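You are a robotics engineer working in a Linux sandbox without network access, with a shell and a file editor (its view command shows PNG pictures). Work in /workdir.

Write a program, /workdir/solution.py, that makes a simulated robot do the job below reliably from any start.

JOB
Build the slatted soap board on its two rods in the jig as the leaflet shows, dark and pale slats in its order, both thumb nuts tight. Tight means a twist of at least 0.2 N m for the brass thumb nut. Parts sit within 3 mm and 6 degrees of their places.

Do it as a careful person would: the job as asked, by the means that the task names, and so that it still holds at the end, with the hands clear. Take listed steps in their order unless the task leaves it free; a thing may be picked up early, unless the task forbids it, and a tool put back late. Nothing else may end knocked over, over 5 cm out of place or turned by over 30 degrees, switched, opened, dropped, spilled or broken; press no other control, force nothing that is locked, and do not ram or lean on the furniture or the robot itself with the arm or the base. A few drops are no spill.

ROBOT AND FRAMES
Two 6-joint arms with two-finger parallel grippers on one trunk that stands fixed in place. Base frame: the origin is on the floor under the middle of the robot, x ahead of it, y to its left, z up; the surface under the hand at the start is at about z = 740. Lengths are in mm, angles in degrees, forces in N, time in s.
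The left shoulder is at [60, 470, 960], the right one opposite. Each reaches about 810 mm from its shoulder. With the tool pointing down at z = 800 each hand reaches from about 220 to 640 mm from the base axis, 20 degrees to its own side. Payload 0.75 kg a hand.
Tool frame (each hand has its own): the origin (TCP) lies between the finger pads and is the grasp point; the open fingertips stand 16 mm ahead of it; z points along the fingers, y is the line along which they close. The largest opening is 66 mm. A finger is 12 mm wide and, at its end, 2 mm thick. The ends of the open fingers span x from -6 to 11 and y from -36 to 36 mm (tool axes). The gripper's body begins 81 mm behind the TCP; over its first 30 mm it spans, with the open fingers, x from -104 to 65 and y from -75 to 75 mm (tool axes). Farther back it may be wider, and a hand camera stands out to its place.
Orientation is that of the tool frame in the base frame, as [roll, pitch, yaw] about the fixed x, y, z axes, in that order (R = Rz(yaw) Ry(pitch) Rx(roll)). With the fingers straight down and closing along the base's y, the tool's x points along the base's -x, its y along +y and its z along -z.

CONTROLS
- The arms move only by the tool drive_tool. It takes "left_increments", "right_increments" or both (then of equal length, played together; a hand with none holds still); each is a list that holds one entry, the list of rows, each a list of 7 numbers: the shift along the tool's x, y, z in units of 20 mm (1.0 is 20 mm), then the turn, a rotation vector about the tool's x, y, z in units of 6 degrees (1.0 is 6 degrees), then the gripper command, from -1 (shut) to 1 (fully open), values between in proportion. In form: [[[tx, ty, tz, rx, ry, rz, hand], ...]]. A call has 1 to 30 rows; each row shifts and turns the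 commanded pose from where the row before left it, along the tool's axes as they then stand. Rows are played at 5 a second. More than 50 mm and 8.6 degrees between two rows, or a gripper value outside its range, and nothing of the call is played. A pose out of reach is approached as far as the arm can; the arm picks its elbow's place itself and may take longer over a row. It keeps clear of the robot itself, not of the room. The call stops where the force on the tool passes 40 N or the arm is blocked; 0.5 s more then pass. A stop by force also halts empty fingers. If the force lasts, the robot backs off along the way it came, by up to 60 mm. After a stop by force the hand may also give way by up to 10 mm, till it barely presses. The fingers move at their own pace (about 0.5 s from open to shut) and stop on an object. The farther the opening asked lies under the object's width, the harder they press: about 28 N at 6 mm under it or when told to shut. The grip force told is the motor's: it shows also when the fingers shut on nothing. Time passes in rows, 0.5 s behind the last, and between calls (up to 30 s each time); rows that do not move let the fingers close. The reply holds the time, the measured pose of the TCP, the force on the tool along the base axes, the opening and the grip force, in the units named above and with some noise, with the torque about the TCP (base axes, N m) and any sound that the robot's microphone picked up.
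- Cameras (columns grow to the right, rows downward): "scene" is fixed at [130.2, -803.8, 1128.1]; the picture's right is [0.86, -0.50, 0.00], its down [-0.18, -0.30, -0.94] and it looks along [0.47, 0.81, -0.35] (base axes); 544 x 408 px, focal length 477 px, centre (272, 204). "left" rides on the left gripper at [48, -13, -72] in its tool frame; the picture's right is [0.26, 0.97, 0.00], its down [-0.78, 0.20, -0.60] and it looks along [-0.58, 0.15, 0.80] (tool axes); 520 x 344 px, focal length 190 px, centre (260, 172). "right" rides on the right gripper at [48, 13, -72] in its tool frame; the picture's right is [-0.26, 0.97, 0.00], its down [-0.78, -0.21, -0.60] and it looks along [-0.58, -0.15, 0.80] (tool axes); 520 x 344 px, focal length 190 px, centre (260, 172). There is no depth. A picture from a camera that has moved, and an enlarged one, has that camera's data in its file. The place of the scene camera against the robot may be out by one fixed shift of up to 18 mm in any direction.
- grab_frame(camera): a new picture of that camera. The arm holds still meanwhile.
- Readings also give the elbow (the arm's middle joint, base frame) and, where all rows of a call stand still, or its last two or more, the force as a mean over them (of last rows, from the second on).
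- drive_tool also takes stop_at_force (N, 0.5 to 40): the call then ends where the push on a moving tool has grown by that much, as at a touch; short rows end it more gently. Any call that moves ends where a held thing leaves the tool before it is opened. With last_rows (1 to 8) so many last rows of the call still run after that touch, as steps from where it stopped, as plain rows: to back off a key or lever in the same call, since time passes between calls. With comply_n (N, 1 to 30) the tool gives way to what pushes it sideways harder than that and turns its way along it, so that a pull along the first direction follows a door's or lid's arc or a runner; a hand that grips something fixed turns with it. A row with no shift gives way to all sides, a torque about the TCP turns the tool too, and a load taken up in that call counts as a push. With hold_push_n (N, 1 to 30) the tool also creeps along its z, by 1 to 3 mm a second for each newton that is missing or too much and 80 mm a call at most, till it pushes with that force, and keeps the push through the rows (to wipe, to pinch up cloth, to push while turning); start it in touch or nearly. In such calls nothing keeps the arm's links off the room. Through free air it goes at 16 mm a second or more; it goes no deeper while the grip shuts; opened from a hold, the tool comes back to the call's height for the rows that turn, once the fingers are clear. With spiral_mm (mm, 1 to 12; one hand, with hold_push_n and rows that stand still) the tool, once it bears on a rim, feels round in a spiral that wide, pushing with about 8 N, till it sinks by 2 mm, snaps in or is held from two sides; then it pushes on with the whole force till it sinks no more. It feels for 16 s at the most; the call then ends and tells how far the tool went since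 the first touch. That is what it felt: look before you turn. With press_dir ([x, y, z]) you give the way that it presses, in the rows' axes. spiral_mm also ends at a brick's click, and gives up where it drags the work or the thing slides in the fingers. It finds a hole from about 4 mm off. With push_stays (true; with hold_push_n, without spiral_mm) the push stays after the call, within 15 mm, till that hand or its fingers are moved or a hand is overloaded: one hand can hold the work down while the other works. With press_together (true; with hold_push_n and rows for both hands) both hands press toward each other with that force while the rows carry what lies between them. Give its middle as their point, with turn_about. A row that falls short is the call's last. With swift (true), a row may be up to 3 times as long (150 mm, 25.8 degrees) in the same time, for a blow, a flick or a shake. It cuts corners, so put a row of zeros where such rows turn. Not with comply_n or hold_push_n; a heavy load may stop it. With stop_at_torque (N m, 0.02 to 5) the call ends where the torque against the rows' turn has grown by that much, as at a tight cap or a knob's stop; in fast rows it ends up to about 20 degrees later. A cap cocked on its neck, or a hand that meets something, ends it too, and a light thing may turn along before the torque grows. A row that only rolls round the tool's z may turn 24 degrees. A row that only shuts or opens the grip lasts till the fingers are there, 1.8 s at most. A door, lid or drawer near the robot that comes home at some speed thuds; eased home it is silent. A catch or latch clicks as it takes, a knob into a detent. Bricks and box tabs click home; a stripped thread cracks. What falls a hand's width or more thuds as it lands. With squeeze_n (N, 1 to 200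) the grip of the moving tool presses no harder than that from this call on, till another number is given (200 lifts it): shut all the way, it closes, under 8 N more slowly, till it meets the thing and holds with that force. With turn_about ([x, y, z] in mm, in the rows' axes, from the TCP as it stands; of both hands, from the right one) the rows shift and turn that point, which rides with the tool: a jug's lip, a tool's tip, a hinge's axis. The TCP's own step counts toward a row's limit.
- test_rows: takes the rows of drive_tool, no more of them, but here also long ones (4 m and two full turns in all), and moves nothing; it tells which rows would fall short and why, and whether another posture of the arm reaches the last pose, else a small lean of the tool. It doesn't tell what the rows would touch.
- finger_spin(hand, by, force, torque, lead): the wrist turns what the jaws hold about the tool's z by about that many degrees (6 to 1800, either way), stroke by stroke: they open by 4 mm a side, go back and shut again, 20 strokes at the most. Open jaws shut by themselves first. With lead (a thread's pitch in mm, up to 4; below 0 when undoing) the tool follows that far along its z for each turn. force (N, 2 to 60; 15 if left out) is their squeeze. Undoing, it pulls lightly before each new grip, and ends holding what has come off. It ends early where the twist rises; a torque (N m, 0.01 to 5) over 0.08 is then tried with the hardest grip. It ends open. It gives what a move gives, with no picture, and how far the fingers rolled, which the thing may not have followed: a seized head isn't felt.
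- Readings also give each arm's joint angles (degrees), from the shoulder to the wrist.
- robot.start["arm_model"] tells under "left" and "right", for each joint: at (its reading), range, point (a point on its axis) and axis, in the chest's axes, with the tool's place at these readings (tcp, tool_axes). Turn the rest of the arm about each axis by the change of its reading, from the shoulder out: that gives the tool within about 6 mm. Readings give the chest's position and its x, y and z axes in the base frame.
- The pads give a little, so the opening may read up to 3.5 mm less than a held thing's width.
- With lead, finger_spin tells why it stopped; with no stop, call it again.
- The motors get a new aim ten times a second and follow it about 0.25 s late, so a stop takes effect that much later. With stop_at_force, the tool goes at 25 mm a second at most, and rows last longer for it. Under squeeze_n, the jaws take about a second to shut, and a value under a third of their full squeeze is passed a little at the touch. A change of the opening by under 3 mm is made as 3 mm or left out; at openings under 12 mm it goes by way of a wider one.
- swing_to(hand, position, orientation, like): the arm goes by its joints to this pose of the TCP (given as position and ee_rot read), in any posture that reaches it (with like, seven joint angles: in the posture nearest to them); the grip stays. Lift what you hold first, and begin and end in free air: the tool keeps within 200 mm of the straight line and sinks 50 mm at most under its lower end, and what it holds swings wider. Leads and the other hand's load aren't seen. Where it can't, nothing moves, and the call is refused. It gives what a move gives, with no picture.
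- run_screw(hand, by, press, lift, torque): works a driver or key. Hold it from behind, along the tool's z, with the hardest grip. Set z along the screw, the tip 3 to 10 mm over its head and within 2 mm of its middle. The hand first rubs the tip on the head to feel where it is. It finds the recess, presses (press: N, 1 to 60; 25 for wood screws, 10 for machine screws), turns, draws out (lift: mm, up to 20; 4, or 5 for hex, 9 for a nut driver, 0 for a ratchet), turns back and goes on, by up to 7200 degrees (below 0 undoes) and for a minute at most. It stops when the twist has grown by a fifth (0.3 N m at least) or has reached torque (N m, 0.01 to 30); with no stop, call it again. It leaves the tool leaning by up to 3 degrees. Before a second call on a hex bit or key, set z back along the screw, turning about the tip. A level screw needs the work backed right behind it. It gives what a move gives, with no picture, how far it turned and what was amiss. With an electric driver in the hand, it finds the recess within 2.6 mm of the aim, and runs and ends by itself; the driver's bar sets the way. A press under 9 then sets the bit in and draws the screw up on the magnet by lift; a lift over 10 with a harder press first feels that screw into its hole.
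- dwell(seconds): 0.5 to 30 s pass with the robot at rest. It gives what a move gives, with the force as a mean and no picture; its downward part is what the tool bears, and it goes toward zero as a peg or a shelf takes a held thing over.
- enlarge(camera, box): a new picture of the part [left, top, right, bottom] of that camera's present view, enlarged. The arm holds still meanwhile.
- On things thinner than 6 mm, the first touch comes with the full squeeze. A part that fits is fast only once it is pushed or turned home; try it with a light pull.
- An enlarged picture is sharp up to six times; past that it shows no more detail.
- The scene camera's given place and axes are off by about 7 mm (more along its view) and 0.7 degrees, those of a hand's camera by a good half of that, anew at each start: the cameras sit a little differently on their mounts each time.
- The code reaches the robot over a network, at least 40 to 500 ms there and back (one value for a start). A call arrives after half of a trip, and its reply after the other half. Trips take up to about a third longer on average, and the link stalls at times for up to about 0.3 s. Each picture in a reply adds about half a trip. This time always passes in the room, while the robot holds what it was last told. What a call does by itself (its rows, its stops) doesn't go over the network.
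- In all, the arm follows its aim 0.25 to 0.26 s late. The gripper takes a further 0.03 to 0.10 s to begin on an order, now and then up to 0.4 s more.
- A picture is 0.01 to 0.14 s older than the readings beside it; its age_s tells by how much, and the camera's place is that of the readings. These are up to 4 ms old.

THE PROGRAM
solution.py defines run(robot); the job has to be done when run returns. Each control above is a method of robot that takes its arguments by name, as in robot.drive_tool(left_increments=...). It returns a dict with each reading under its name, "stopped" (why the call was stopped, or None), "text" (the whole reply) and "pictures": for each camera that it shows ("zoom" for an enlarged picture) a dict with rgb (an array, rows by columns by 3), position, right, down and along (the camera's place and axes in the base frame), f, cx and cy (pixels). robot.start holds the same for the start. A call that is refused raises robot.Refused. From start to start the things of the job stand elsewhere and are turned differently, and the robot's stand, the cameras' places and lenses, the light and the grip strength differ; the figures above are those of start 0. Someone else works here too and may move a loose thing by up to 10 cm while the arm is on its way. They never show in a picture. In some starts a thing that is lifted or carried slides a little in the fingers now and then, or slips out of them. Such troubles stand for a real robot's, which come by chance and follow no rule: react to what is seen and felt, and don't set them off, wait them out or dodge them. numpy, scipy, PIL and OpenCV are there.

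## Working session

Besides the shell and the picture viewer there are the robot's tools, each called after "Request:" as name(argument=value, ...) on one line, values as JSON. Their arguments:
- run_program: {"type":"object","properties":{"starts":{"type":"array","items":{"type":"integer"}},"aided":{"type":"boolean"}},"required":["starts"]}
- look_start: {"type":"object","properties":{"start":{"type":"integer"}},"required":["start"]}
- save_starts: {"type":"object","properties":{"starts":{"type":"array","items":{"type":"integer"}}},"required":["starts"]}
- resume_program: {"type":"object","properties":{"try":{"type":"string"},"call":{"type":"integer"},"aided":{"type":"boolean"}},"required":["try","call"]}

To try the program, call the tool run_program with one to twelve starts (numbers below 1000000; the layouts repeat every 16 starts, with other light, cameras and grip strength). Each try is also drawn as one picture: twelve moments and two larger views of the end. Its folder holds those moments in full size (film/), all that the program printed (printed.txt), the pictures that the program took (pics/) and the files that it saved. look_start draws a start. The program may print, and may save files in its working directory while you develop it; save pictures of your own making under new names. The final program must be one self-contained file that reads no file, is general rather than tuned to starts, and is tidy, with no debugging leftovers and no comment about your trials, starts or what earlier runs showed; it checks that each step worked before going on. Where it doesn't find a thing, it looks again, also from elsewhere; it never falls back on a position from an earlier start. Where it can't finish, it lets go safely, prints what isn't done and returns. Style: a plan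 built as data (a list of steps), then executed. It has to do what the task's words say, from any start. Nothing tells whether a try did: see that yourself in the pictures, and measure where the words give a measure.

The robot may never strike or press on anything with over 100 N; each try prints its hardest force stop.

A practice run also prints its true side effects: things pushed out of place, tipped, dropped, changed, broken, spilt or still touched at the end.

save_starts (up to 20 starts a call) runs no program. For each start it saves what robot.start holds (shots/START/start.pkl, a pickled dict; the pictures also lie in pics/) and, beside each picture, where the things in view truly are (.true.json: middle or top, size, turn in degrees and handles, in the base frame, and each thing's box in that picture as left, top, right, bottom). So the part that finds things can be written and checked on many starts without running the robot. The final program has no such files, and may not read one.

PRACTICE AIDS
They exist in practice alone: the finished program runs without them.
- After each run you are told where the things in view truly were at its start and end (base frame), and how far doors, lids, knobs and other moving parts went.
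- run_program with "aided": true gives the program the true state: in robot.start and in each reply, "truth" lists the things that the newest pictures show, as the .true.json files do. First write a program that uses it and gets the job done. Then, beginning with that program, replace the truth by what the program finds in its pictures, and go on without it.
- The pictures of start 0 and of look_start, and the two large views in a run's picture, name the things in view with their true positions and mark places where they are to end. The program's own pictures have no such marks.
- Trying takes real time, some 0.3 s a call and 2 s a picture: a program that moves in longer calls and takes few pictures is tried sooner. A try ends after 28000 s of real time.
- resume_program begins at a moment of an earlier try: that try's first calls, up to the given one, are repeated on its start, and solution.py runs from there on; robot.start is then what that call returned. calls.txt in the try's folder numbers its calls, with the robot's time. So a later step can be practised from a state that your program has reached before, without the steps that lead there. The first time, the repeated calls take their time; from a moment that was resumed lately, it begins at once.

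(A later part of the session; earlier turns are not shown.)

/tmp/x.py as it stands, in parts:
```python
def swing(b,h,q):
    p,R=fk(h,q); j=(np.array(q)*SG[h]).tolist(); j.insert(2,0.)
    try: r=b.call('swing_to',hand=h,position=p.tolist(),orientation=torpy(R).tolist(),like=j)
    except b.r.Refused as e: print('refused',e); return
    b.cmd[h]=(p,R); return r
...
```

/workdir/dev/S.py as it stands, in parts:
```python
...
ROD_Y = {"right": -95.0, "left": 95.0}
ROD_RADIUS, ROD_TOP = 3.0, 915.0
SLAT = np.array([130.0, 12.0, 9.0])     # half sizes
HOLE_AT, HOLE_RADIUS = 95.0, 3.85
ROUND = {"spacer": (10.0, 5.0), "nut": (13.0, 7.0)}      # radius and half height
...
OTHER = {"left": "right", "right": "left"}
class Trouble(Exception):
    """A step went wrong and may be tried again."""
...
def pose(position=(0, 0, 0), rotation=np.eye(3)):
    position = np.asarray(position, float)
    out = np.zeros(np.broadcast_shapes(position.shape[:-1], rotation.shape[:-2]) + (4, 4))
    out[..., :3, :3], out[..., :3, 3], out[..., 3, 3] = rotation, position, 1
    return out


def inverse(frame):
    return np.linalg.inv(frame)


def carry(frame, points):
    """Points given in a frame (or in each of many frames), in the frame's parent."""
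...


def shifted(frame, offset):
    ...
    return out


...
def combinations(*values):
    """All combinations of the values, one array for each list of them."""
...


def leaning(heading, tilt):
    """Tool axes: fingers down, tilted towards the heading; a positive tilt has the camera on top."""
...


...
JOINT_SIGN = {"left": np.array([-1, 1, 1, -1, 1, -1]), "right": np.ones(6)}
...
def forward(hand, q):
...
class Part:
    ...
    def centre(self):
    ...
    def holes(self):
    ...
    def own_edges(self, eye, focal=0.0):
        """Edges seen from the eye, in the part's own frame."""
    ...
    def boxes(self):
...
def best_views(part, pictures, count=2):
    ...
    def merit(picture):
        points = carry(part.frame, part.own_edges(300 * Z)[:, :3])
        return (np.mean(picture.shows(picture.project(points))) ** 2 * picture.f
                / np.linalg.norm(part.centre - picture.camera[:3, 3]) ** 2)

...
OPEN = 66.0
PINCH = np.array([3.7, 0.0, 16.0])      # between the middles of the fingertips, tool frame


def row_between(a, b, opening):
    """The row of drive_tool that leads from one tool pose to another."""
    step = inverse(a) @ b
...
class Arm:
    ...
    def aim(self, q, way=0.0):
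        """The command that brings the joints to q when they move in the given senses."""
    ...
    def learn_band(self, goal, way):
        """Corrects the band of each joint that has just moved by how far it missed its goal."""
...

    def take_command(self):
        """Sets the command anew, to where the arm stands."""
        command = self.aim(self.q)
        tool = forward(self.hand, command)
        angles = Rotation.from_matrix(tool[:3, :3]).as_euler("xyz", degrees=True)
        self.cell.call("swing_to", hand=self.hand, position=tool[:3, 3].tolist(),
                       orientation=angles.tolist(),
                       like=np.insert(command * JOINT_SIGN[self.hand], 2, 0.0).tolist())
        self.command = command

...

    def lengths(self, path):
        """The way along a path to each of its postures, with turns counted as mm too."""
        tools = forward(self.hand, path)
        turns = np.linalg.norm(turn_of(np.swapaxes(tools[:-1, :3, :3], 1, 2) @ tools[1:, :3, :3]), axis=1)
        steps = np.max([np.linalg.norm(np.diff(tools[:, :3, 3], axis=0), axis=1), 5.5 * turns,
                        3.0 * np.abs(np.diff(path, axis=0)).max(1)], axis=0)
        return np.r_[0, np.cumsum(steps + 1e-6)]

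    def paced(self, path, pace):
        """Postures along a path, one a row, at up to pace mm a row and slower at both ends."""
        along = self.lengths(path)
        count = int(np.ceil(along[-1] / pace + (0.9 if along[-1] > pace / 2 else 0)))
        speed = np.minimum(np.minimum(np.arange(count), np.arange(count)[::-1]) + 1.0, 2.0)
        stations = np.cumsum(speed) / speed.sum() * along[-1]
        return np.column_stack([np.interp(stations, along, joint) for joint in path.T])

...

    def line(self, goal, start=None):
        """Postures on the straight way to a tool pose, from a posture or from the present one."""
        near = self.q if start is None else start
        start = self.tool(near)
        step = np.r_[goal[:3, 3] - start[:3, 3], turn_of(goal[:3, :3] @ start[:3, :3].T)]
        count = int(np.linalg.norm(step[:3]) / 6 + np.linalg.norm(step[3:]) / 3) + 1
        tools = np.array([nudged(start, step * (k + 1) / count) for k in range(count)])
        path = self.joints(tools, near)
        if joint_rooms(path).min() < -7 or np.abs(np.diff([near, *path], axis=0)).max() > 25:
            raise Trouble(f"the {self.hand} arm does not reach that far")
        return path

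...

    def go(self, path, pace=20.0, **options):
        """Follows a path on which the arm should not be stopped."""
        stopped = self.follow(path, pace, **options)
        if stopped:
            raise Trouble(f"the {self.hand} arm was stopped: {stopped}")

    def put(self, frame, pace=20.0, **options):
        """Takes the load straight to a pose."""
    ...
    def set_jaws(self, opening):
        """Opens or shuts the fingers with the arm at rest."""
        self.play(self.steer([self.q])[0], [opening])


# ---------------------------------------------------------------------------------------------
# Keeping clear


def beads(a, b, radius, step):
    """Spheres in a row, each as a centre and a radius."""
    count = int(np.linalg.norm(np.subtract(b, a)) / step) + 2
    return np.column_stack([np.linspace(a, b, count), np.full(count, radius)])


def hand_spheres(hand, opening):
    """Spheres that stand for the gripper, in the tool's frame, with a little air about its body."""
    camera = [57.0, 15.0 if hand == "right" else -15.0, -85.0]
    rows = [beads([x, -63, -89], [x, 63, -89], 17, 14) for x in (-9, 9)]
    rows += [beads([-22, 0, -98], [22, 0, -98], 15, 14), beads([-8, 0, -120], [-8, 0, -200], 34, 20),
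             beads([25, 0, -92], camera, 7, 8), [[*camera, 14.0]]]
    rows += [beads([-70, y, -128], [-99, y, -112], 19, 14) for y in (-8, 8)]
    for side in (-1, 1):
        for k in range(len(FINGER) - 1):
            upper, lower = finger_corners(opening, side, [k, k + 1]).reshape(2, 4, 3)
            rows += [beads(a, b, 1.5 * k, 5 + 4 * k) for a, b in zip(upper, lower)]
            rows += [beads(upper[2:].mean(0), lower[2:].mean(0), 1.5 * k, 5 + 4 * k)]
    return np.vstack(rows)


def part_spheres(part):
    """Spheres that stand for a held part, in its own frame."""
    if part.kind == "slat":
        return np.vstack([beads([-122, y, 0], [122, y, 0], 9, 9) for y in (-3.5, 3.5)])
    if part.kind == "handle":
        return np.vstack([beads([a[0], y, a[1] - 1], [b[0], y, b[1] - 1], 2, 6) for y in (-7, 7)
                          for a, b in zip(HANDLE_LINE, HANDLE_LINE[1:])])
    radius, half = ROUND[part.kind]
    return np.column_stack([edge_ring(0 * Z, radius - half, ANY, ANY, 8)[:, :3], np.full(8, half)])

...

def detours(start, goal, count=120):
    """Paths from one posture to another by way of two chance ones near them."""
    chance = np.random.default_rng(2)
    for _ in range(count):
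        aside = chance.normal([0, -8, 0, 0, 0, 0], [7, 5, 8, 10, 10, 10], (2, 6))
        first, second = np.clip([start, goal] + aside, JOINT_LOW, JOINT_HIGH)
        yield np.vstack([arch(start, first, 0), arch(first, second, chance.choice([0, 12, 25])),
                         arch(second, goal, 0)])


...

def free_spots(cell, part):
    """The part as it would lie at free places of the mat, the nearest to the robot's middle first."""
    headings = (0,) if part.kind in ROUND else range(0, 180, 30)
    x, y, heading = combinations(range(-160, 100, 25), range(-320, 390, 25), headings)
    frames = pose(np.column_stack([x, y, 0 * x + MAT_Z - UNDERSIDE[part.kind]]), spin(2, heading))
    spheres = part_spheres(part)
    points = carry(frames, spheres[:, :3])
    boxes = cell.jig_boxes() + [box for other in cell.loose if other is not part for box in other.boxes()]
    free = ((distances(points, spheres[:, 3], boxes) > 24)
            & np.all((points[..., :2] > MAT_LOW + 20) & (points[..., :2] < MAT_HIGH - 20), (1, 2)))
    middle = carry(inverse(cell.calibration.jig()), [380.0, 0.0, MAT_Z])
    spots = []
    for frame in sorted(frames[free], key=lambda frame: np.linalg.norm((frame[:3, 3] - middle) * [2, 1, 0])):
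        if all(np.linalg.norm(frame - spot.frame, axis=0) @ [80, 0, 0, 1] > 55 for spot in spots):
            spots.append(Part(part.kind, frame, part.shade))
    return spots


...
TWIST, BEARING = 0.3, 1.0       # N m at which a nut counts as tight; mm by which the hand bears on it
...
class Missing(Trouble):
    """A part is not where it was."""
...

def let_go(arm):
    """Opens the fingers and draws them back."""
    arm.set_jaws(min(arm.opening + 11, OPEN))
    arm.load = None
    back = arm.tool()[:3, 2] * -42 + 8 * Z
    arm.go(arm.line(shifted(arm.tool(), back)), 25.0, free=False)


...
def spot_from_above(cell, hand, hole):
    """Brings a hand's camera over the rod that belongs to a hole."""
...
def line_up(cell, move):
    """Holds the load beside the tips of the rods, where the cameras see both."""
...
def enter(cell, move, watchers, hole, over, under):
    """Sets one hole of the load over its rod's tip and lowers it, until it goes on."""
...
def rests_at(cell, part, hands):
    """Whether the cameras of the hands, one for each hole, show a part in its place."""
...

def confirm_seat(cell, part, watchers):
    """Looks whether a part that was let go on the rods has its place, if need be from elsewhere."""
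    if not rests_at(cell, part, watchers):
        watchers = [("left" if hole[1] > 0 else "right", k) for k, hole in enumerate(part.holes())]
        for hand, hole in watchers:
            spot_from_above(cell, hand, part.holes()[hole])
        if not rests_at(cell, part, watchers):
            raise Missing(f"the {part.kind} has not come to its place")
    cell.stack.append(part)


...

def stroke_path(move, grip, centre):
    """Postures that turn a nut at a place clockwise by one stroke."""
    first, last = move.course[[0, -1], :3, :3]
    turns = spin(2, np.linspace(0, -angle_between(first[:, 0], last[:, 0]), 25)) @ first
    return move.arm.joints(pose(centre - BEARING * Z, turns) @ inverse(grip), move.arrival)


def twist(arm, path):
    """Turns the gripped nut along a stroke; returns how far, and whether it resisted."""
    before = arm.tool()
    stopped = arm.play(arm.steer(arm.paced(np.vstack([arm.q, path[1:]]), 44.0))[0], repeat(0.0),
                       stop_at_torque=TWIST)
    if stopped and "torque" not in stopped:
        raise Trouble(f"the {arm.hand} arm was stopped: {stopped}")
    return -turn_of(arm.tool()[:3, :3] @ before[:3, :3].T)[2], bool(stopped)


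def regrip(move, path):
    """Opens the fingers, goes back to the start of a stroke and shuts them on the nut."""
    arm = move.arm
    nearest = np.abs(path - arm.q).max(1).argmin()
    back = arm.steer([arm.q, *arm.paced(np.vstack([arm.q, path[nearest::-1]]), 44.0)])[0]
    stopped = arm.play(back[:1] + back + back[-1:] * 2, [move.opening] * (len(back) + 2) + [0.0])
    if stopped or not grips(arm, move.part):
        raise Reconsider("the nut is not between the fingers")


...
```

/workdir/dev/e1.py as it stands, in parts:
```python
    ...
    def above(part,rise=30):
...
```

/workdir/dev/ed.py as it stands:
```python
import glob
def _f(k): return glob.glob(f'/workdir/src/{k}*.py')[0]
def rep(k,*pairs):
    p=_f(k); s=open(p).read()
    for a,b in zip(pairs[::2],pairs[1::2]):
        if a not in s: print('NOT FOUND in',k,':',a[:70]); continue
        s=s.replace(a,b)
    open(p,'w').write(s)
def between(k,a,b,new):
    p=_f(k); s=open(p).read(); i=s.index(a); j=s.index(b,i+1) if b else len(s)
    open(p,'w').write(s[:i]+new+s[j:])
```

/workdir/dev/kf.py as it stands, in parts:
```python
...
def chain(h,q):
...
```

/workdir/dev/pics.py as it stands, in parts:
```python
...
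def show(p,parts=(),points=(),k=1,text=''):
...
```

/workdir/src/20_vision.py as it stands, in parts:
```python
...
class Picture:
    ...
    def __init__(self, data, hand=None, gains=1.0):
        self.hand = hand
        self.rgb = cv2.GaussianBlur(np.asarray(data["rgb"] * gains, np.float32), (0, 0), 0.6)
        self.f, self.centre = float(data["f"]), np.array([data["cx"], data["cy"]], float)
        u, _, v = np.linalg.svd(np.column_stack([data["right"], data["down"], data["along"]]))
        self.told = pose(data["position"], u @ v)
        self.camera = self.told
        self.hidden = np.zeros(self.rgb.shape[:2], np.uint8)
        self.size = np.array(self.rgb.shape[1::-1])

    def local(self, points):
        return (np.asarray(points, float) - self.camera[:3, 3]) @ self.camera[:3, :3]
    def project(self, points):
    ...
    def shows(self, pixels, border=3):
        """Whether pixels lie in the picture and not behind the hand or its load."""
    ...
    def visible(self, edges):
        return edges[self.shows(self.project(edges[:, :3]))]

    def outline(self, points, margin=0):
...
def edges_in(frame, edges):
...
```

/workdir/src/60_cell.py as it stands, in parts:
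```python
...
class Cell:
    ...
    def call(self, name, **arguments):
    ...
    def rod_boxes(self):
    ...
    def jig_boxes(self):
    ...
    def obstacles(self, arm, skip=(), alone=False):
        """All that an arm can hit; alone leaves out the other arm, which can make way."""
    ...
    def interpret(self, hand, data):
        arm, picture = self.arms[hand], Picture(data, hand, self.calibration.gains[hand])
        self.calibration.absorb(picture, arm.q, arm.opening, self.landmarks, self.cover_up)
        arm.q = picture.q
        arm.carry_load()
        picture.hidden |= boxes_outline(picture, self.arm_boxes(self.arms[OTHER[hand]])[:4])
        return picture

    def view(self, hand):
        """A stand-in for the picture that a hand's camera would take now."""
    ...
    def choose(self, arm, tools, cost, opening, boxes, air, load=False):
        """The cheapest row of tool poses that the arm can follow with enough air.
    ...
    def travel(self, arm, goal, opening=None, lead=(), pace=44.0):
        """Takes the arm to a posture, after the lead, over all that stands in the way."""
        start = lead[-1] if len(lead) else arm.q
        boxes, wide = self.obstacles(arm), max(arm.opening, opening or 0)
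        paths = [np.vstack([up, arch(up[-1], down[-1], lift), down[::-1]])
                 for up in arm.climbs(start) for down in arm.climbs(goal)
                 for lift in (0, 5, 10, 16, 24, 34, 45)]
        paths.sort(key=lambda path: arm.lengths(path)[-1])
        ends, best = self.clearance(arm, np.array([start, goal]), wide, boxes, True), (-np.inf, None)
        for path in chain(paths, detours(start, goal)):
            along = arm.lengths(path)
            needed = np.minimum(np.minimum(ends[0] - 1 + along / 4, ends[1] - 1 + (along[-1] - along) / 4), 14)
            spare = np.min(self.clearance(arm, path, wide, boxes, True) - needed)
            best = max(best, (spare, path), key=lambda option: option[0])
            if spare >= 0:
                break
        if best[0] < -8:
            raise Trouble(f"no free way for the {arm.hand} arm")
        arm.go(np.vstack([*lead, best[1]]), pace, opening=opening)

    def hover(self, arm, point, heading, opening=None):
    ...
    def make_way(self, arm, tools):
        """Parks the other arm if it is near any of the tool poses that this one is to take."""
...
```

View /workdir/dev/m.png

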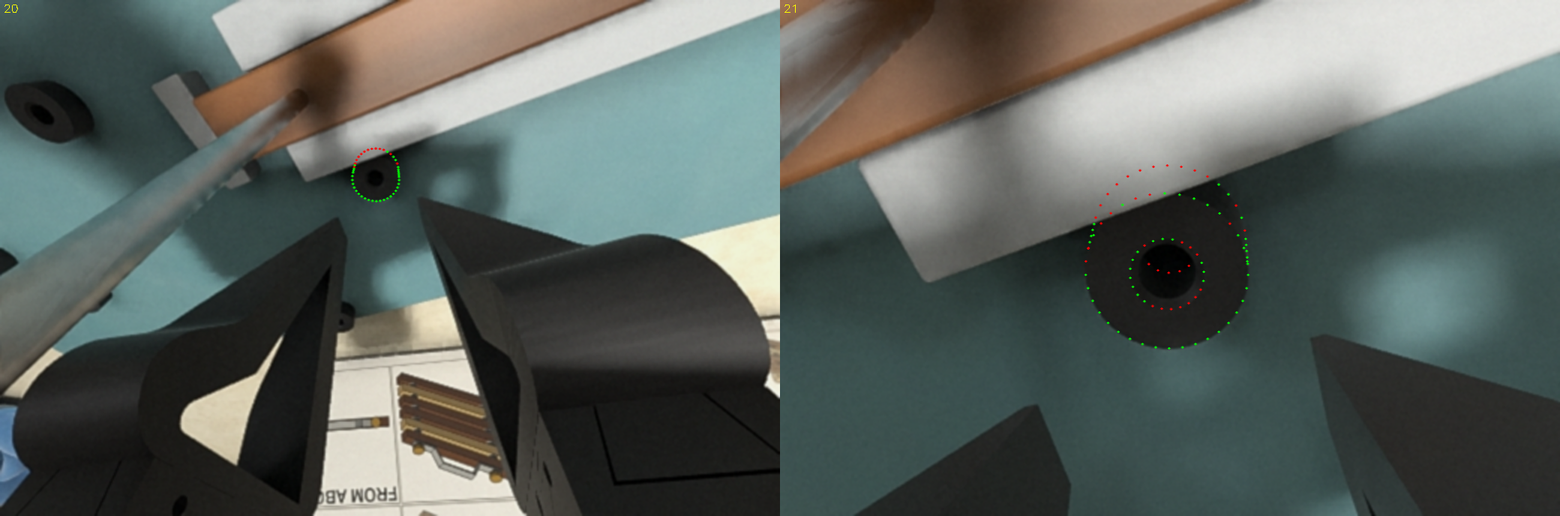

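```bash
cd /workdir/dev; cat > p6.py <<'EOF'
from ed import *
# occlusion
rep('20','''        self.size = np.array(self.rgb.shape[1::-1])
''','''        self.size = np.array(self.rgb.shape[1::-1])
        self.blockers = []          # boxes that hide what lies behind them
''','''        return edges[self.shows(self.project(edges[:, :3]))]
''','''        """Those of the edge samples that the picture should show."""
        edges = edges[self.shows(self.project(edges[:, :3]))]
        if not self.blockers:
            return edges
        frames, halves = map(np.array, zip(*self.blockers))
        eyes = carry(inverse(frames), self.camera[None, :3, 3])
        rays = carry(inverse(frames), edges[:, :3]) - eyes + 1e-9
        near, far = np.sort([(side * halves[:, None] - eyes) / rays for side in (-1, 1)], axis=0)
        return edges[~np.any(np.maximum(near.max(-1), 0) < np.minimum(far.min(-1), 0.99), axis=0)]
''')
rep('40','''        points = carry(part.frame, part.own_edges(300 * Z)[:, :3])
        return (np.mean(picture.shows(picture.project(points))) ** 2 * picture.f
''','''        edges = edges_in(part.frame, part.own_edges(300 * Z))
        return ((len(picture.visible(edges)) / len(edges)) ** 2 * picture.f
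''')
rep('60','''        return picture

    def view''','''        picture.blockers = self.jig_boxes() + self.rod_boxes() + [
            box for part in self.stack if part.kind == "slat" for box in part.boxes()]
        return picture

    def view''')
# arm
rep('50','''tool frame


def row_between''','''tool frame
BENT = 10.0                             # rows cannot steer a wrist that is straighter than this


def row_between''')
between('50','    def take_command','    def lengths','''    def swing(self, q):
        """Takes the joints straight to a near posture, if need be through a straight wrist."""
        command, self.command = self.aim(q), None
        tool = forward(self.hand, command)
        angles = Rotation.from_matrix(tool[:3, :3]).as_euler("xyz", degrees=True)
        reply = self.cell.call("swing_to", hand=self.hand, position=tool[:3, 3].tolist(),
                               orientation=angles.tolist(),
                               like=np.insert(command * JOINT_SIGN[self.hand], 2, 0.0).tolist())
        if reply["stopped"] or np.abs(self.q - q).max() > 15:
            raise Trouble(f"the {self.hand} arm did not take its posture")
        self.command = command

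    def rows(self, commands, openings):
        """The rows that play joint commands, one for each where it is short enough."""
        rows, limit = [], np.array([2.4, 1.4])
        for command, self.asked_opening in zip(commands, openings):
            for parts in range(1, 200):
                tools = forward(self.hand, np.linspace(self.command, command, parts + 1))
                new = [row_between(a, b, self.asked_opening) for a, b in zip(tools, tools[1:])]
                if np.all(np.linalg.norm(np.reshape(np.array(new)[:, :6], (-1, 2, 3)), axis=2) < limit):
                    break
            rows, self.command = rows + new, command
        return rows

    def play(self, commands, openings, **options):
        return drive({self: self.rows(commands, openings)}, **options)

''')
between('50','    def paced','    def line(','''    def paced(self, path, count):
        """So many postures on the way through a path, one a row, slower at both ends."""
        path = np.vstack([self.q, path])
        along = self.lengths(path)
        speed = np.minimum(np.minimum(np.arange(count), np.arange(count)[::-1]) + 1.0, 2.0)
        stations = np.cumsum(speed) / speed.sum() * along[-1]
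        return np.column_stack([np.interp(stations, along, joint) for joint in path.T])

    def row_count(self, path, pace):
        """How many rows a path takes at up to pace mm a row."""
        length = self.lengths(np.vstack([self.q, path]))[-1]
        return int(np.ceil(length / pace + (0.9 if length > pace / 2 else 0)))

    def steer(self, postures):
        """Commands that lead through postures, and the senses in which the joints last move."""
        if self.command is None:
            self.swing(self.q)
        turning, way, commands = self.q, np.zeros(6), []
        for q in postures:
            way = np.where(np.abs(q - turning) > 0.04, np.sign(q - turning), way)
            turning = np.where((np.abs(q - turning) > 0.04) | (way * (q - turning) > 0), q, turning)
            commands.append(self.aim(q, way))
        return commands, way

''')
rep('50','''    def go(self, path, pace=20.0, **options):
        """Follows a path on which the arm should not be stopped."""
        stopped = self.follow(path, pace, **options)
        if stopped:
            raise Trouble(f"the {self.hand} arm was stopped: {stopped}")
''','''    def go(self, path, pace=20.0, **options):
        follow({self: path}, pace, **options)
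''','''        self.play(self.steer([self.q])[0], [opening])
''','''        self.play(self.steer([self.q])[0], [opening])


def drive(plans, **options):
    """Plays the rows of one arm or of both; returns why the robot stopped, if it did."""
    count, cell = max(map(len, plans.values())), next(iter(plans)).cell
    plans = {arm: rows + [[0.0] * 6 + rows[-1][6:]] * (count - len(rows)) for arm, rows in plans.items()}
    for first in range(0, count, 30):
        reply = cell.call("drive_tool", **options, **{
            arm.hand + "_increments": [rows[first:first + 30]] for arm, rows in plans.items()})
        astray = "out of reach" in reply["text"] or first + 30 >= count and any(
            np.abs(arm.q - arm.command).max() > 15 for arm in plans)
        if reply["stopped"] or astray:
            for arm in plans:
                arm.command = None
            return reply["stopped"] or "it did not follow its rows"
    return None


def follow(paths, pace, opening=None, free=True):
    """Moves one arm or both, in step, through their postures and lets them come to rest.

    A new opening is taken halfway; free tells that nothing is in the way.
    """
    count, plans, ways = max(arm.row_count(path, pace) for arm, path in paths.items()), {}, {}
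    for arm, path in paths.items():
        commands, ways[arm] = arm.steer(arm.paced(path, count))
        later = arm.asked_opening if opening is None else opening
        plans[arm] = arm.rows(commands + [commands[-1], commands[-1], arm.aim(path[-1])],
                              chain([arm.asked_opening] * (count // 2), repeat(later)))
    stopped = drive(plans)
    if stopped:
        raise Trouble(f"an arm was stopped: {stopped}")
    if free:
        for arm, path in paths.items():
            arm.learn_band(path[-1], ways[arm])
''','''def detours(''','''def kept_bent(path):
    """The path with the wrist bent, save for one straight posture wherever it changes sides."""
    path = path.copy()
    path[:, 4] = np.copysign(np.maximum(np.abs(path[:, 4]), BENT), path[:, 4])
    flips = np.flatnonzero(np.diff(np.sign(path[:, 4])))
    return np.insert(path, flips + 1, path[flips] * [1, 1, 1, 1, 0, 1], 0)


def detours(''')
rep('60','for path in chain(paths, detours(start, goal)):','for path in map(kept_bent, chain(paths, detours(start, goal))):',
'''        arm.go(np.vstack([*lead, best[1]]), pace, opening=opening)
''','''        for side, leg in groupby(np.vstack([*lead, best[1]]), lambda q: np.sign(q[4])):
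            leg = np.array(list(leg))
            if side and side * arm.q[4] < BENT / 3:
                arm.swing(leg[0])
            if side:
                arm.go(leg, pace, opening=opening)
''')
rep('70','''def free_spots''','''def pressing_tools(y, top, heading, tilt):
    """Poses in which shut fingertips touch the end of a slat from above."""
    height = top + 4.75 * np.abs(np.sin(np.radians(tilt)))
    points = np.stack(np.broadcast_arrays(0.0, np.sign(y) * (HOLE_AT + 19), height), -1)
    return pose(points, leaning(heading - 90 * np.sign(y), tilt)) @ pose(-PINCH)


def plan_pressing(cell, arm, seat_top):
    """How an arm can push its end of a slat down the rods.

    Returns its first posture, its tool's pose on the seated slat and how far it stays short of that.
    """
    heading, tilt, short = combinations(range(-90, 91, 15), range(12, 61, 8), range(0, 61, 15))
    seated = pressing_tools(ROD_Y[arm.hand], seat_top, heading, tilt)
    rises = np.linspace(ROD_TOP + 35 - seat_top, short, 4, axis=1)
    cost = (heading / 50) ** 2 + ((tilt - 36) / 14) ** 2 + short / 10
    best = cell.choose(arm, pose(rises[..., None] * Z) @ seated[:, None], cost, 0.0,
                       cell.obstacles(arm, alone=True), 1.0)
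    if best is None:
        raise Trouble(f"the {arm.hand} arm cannot press the slat down")
    return best[1], seated[best[0]], short[best[0]]


def free_spots''')
rep('80','''def let_go(arm):
    """Opens the fingers and draws them back."""
    arm.set_jaws(min(arm.opening + 11, OPEN))
    arm.load = None
    back = arm.tool()[:3, 2] * -42 + 8 * Z
    arm.go(arm.line(shifted(arm.tool(), back)), 25.0, free=False)
''','''def draw_back(*arms):
    follow({arm: arm.line(shifted(arm.tool(), arm.tool()[:3, 2] * -42 + 8 * Z)) for arm in arms},
           25.0, free=False)


def let_go(arm, *helpers):
    """Opens the fingers and draws them back, together with a helping hand."""
    arm.set_jaws(min(arm.opening + 11, OPEN))
    arm.load = None
    draw_back(arm, *helpers)
''')
between('80','def confirm_seat','def stroke_path','''def press_home(cell, slat):
    """Pushes both ends of a slat down together; that frees one that sticks aslant on the rods."""
    goals, shortest = {}, 0.0
    for arm in cell.arms.values():
        posture, goals[arm], short = plan_pressing(cell, arm, slat.centre[2] + SLAT[2])
        cell.travel(arm, posture, 0.0)
        shortest = max(shortest, short)
    with suppress(Trouble):
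        follow({arm: arm.line(shifted(goal, shortest * Z)) for arm, goal in goals.items()}, 12.0, free=False)
    draw_back(*goals)


def seen_from_above(cell, part):
    """Whether a part shows in its place when a camera is brought over each of its holes."""
    watchers = [("left" if hole[1] > 0 else "right", k) for k, hole in enumerate(part.holes())]
    for hand, hole in watchers:
        cell.make_way(cell.arms[hand], [pose(part.holes()[hole] * [1, 0.5, 1])])
        spot_from_above(cell, hand, part.holes()[hole])
    return rests_at(cell, part, watchers)


def confirm_seat(cell, part, watchers):
    """Looks whether a part that was let go on the rods has its place, and helps a slat to it."""
    seated = rests_at(cell, part, watchers) or seen_from_above(cell, part)
    for _ in range(2):
        if not seated and part.kind == "slat":
            press_home(cell, part)
            seated = seen_from_above(cell, part)
    if not seated:
        raise Missing(f"the {part.kind} has not come to its place")
    cell.stack.append(part)


def lead_down(cell, move, seat):
    """Leads a slat down the rods with the other hand on its far end, which keeps it from jamming."""
    arm, slat, helper = move.arm, move.part, cell.arms[OTHER[move.arm.hand]]
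    posture, seated, short = plan_pressing(cell, helper, seat[2, 3] + SLAT[2])
    cell.travel(helper, posture, 0.0)
    far = slat.holes()[np.argmax(slat.holes()[:, 1] * ROD_Y[helper.hand])]
    helper.go(helper.line(shifted(seated, (far[2] + SLAT[2] - seat[2, 3]) * Z)), 10.0, free=False)
    left = move.course[-1][2, 3] - seat[2, 3]
    follow({arm: arm.line(shifted(move.course[-1], max(short - left, 0) * Z) @ inverse(arm.grip)),
            helper: helper.line(shifted(seated, (max(short, left) - 1) * Z))}, 14.0, free=False)


def thread(cell, move, seat):
    """Puts the held spacer, slat or handle on the rods, leads it down and lets it go."""
    arm, part = move.arm, move.part
    watchers = line_up(cell, move)
    first = watchers[0][1]
    if part.kind in ROUND:
        enter(cell, move, watchers, first, [4.0], [-8.0])
    else:
        order = 1 - 2 * first
        enter(cell, move, watchers, first, [4.0, 16.0][::order], [-7.0, 5.0][::order])
        enter(cell, move, watchers, 1 - first, [-7.0, 5.0][::order], [-7.5, -8.5][::order])
    with suppress(Trouble):
        if part.kind == "slat":
            lead_down(cell, move, seat)
        else:
            arm.put(move.course[-1], 22.0, free=False)
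    let_go(*(cell.arms[hand] for hand, _ in watchers))
    part.frame = pose(seat[:3, 3], move.course[-1][:3, :3])
    confirm_seat(cell, part, watchers)


''')
rep('80','arm.steer(arm.paced(np.vstack([arm.q, path[1:]]), 44.0))[0], repeat(0.0),\n                       stop_at_torque=TWIST)',
 'arm.steer(arm.paced(path[1:], arm.row_count(path[1:], 44.0)))[0], repeat(0.0),\n                       stop_at_torque=TWIST)',
 '''    nearest = np.abs(path - arm.q).max(1).argmin()
    back = arm.steer([arm.q, *arm.paced(np.vstack([arm.q, path[nearest::-1]]), 44.0)])[0]
''','''    path = path[np.abs(path - arm.q).max(1).argmin()::-1]
    back = arm.steer([arm.q, *arm.paced(path, arm.row_count(path, 44.0))])[0]
''')
EOF
python3 p6.py; grep -n "make_way" -A6 ../src/60_cell.py | head -12
```

```text
215:    def make_way(self, arm, tools):
216-        """Parks the other arm if it is near any of the tool poses that this one is to take."""
217-        other = self.arms[OTHER[arm.hand]]
218-        side = np.sign(PARKING[other.hand][1])
219-        if side * other.tool()[1, 3] < max(side * tool[1, 3] for tool in tools) + 220:
220-            self.park(other.hand)
221-
```

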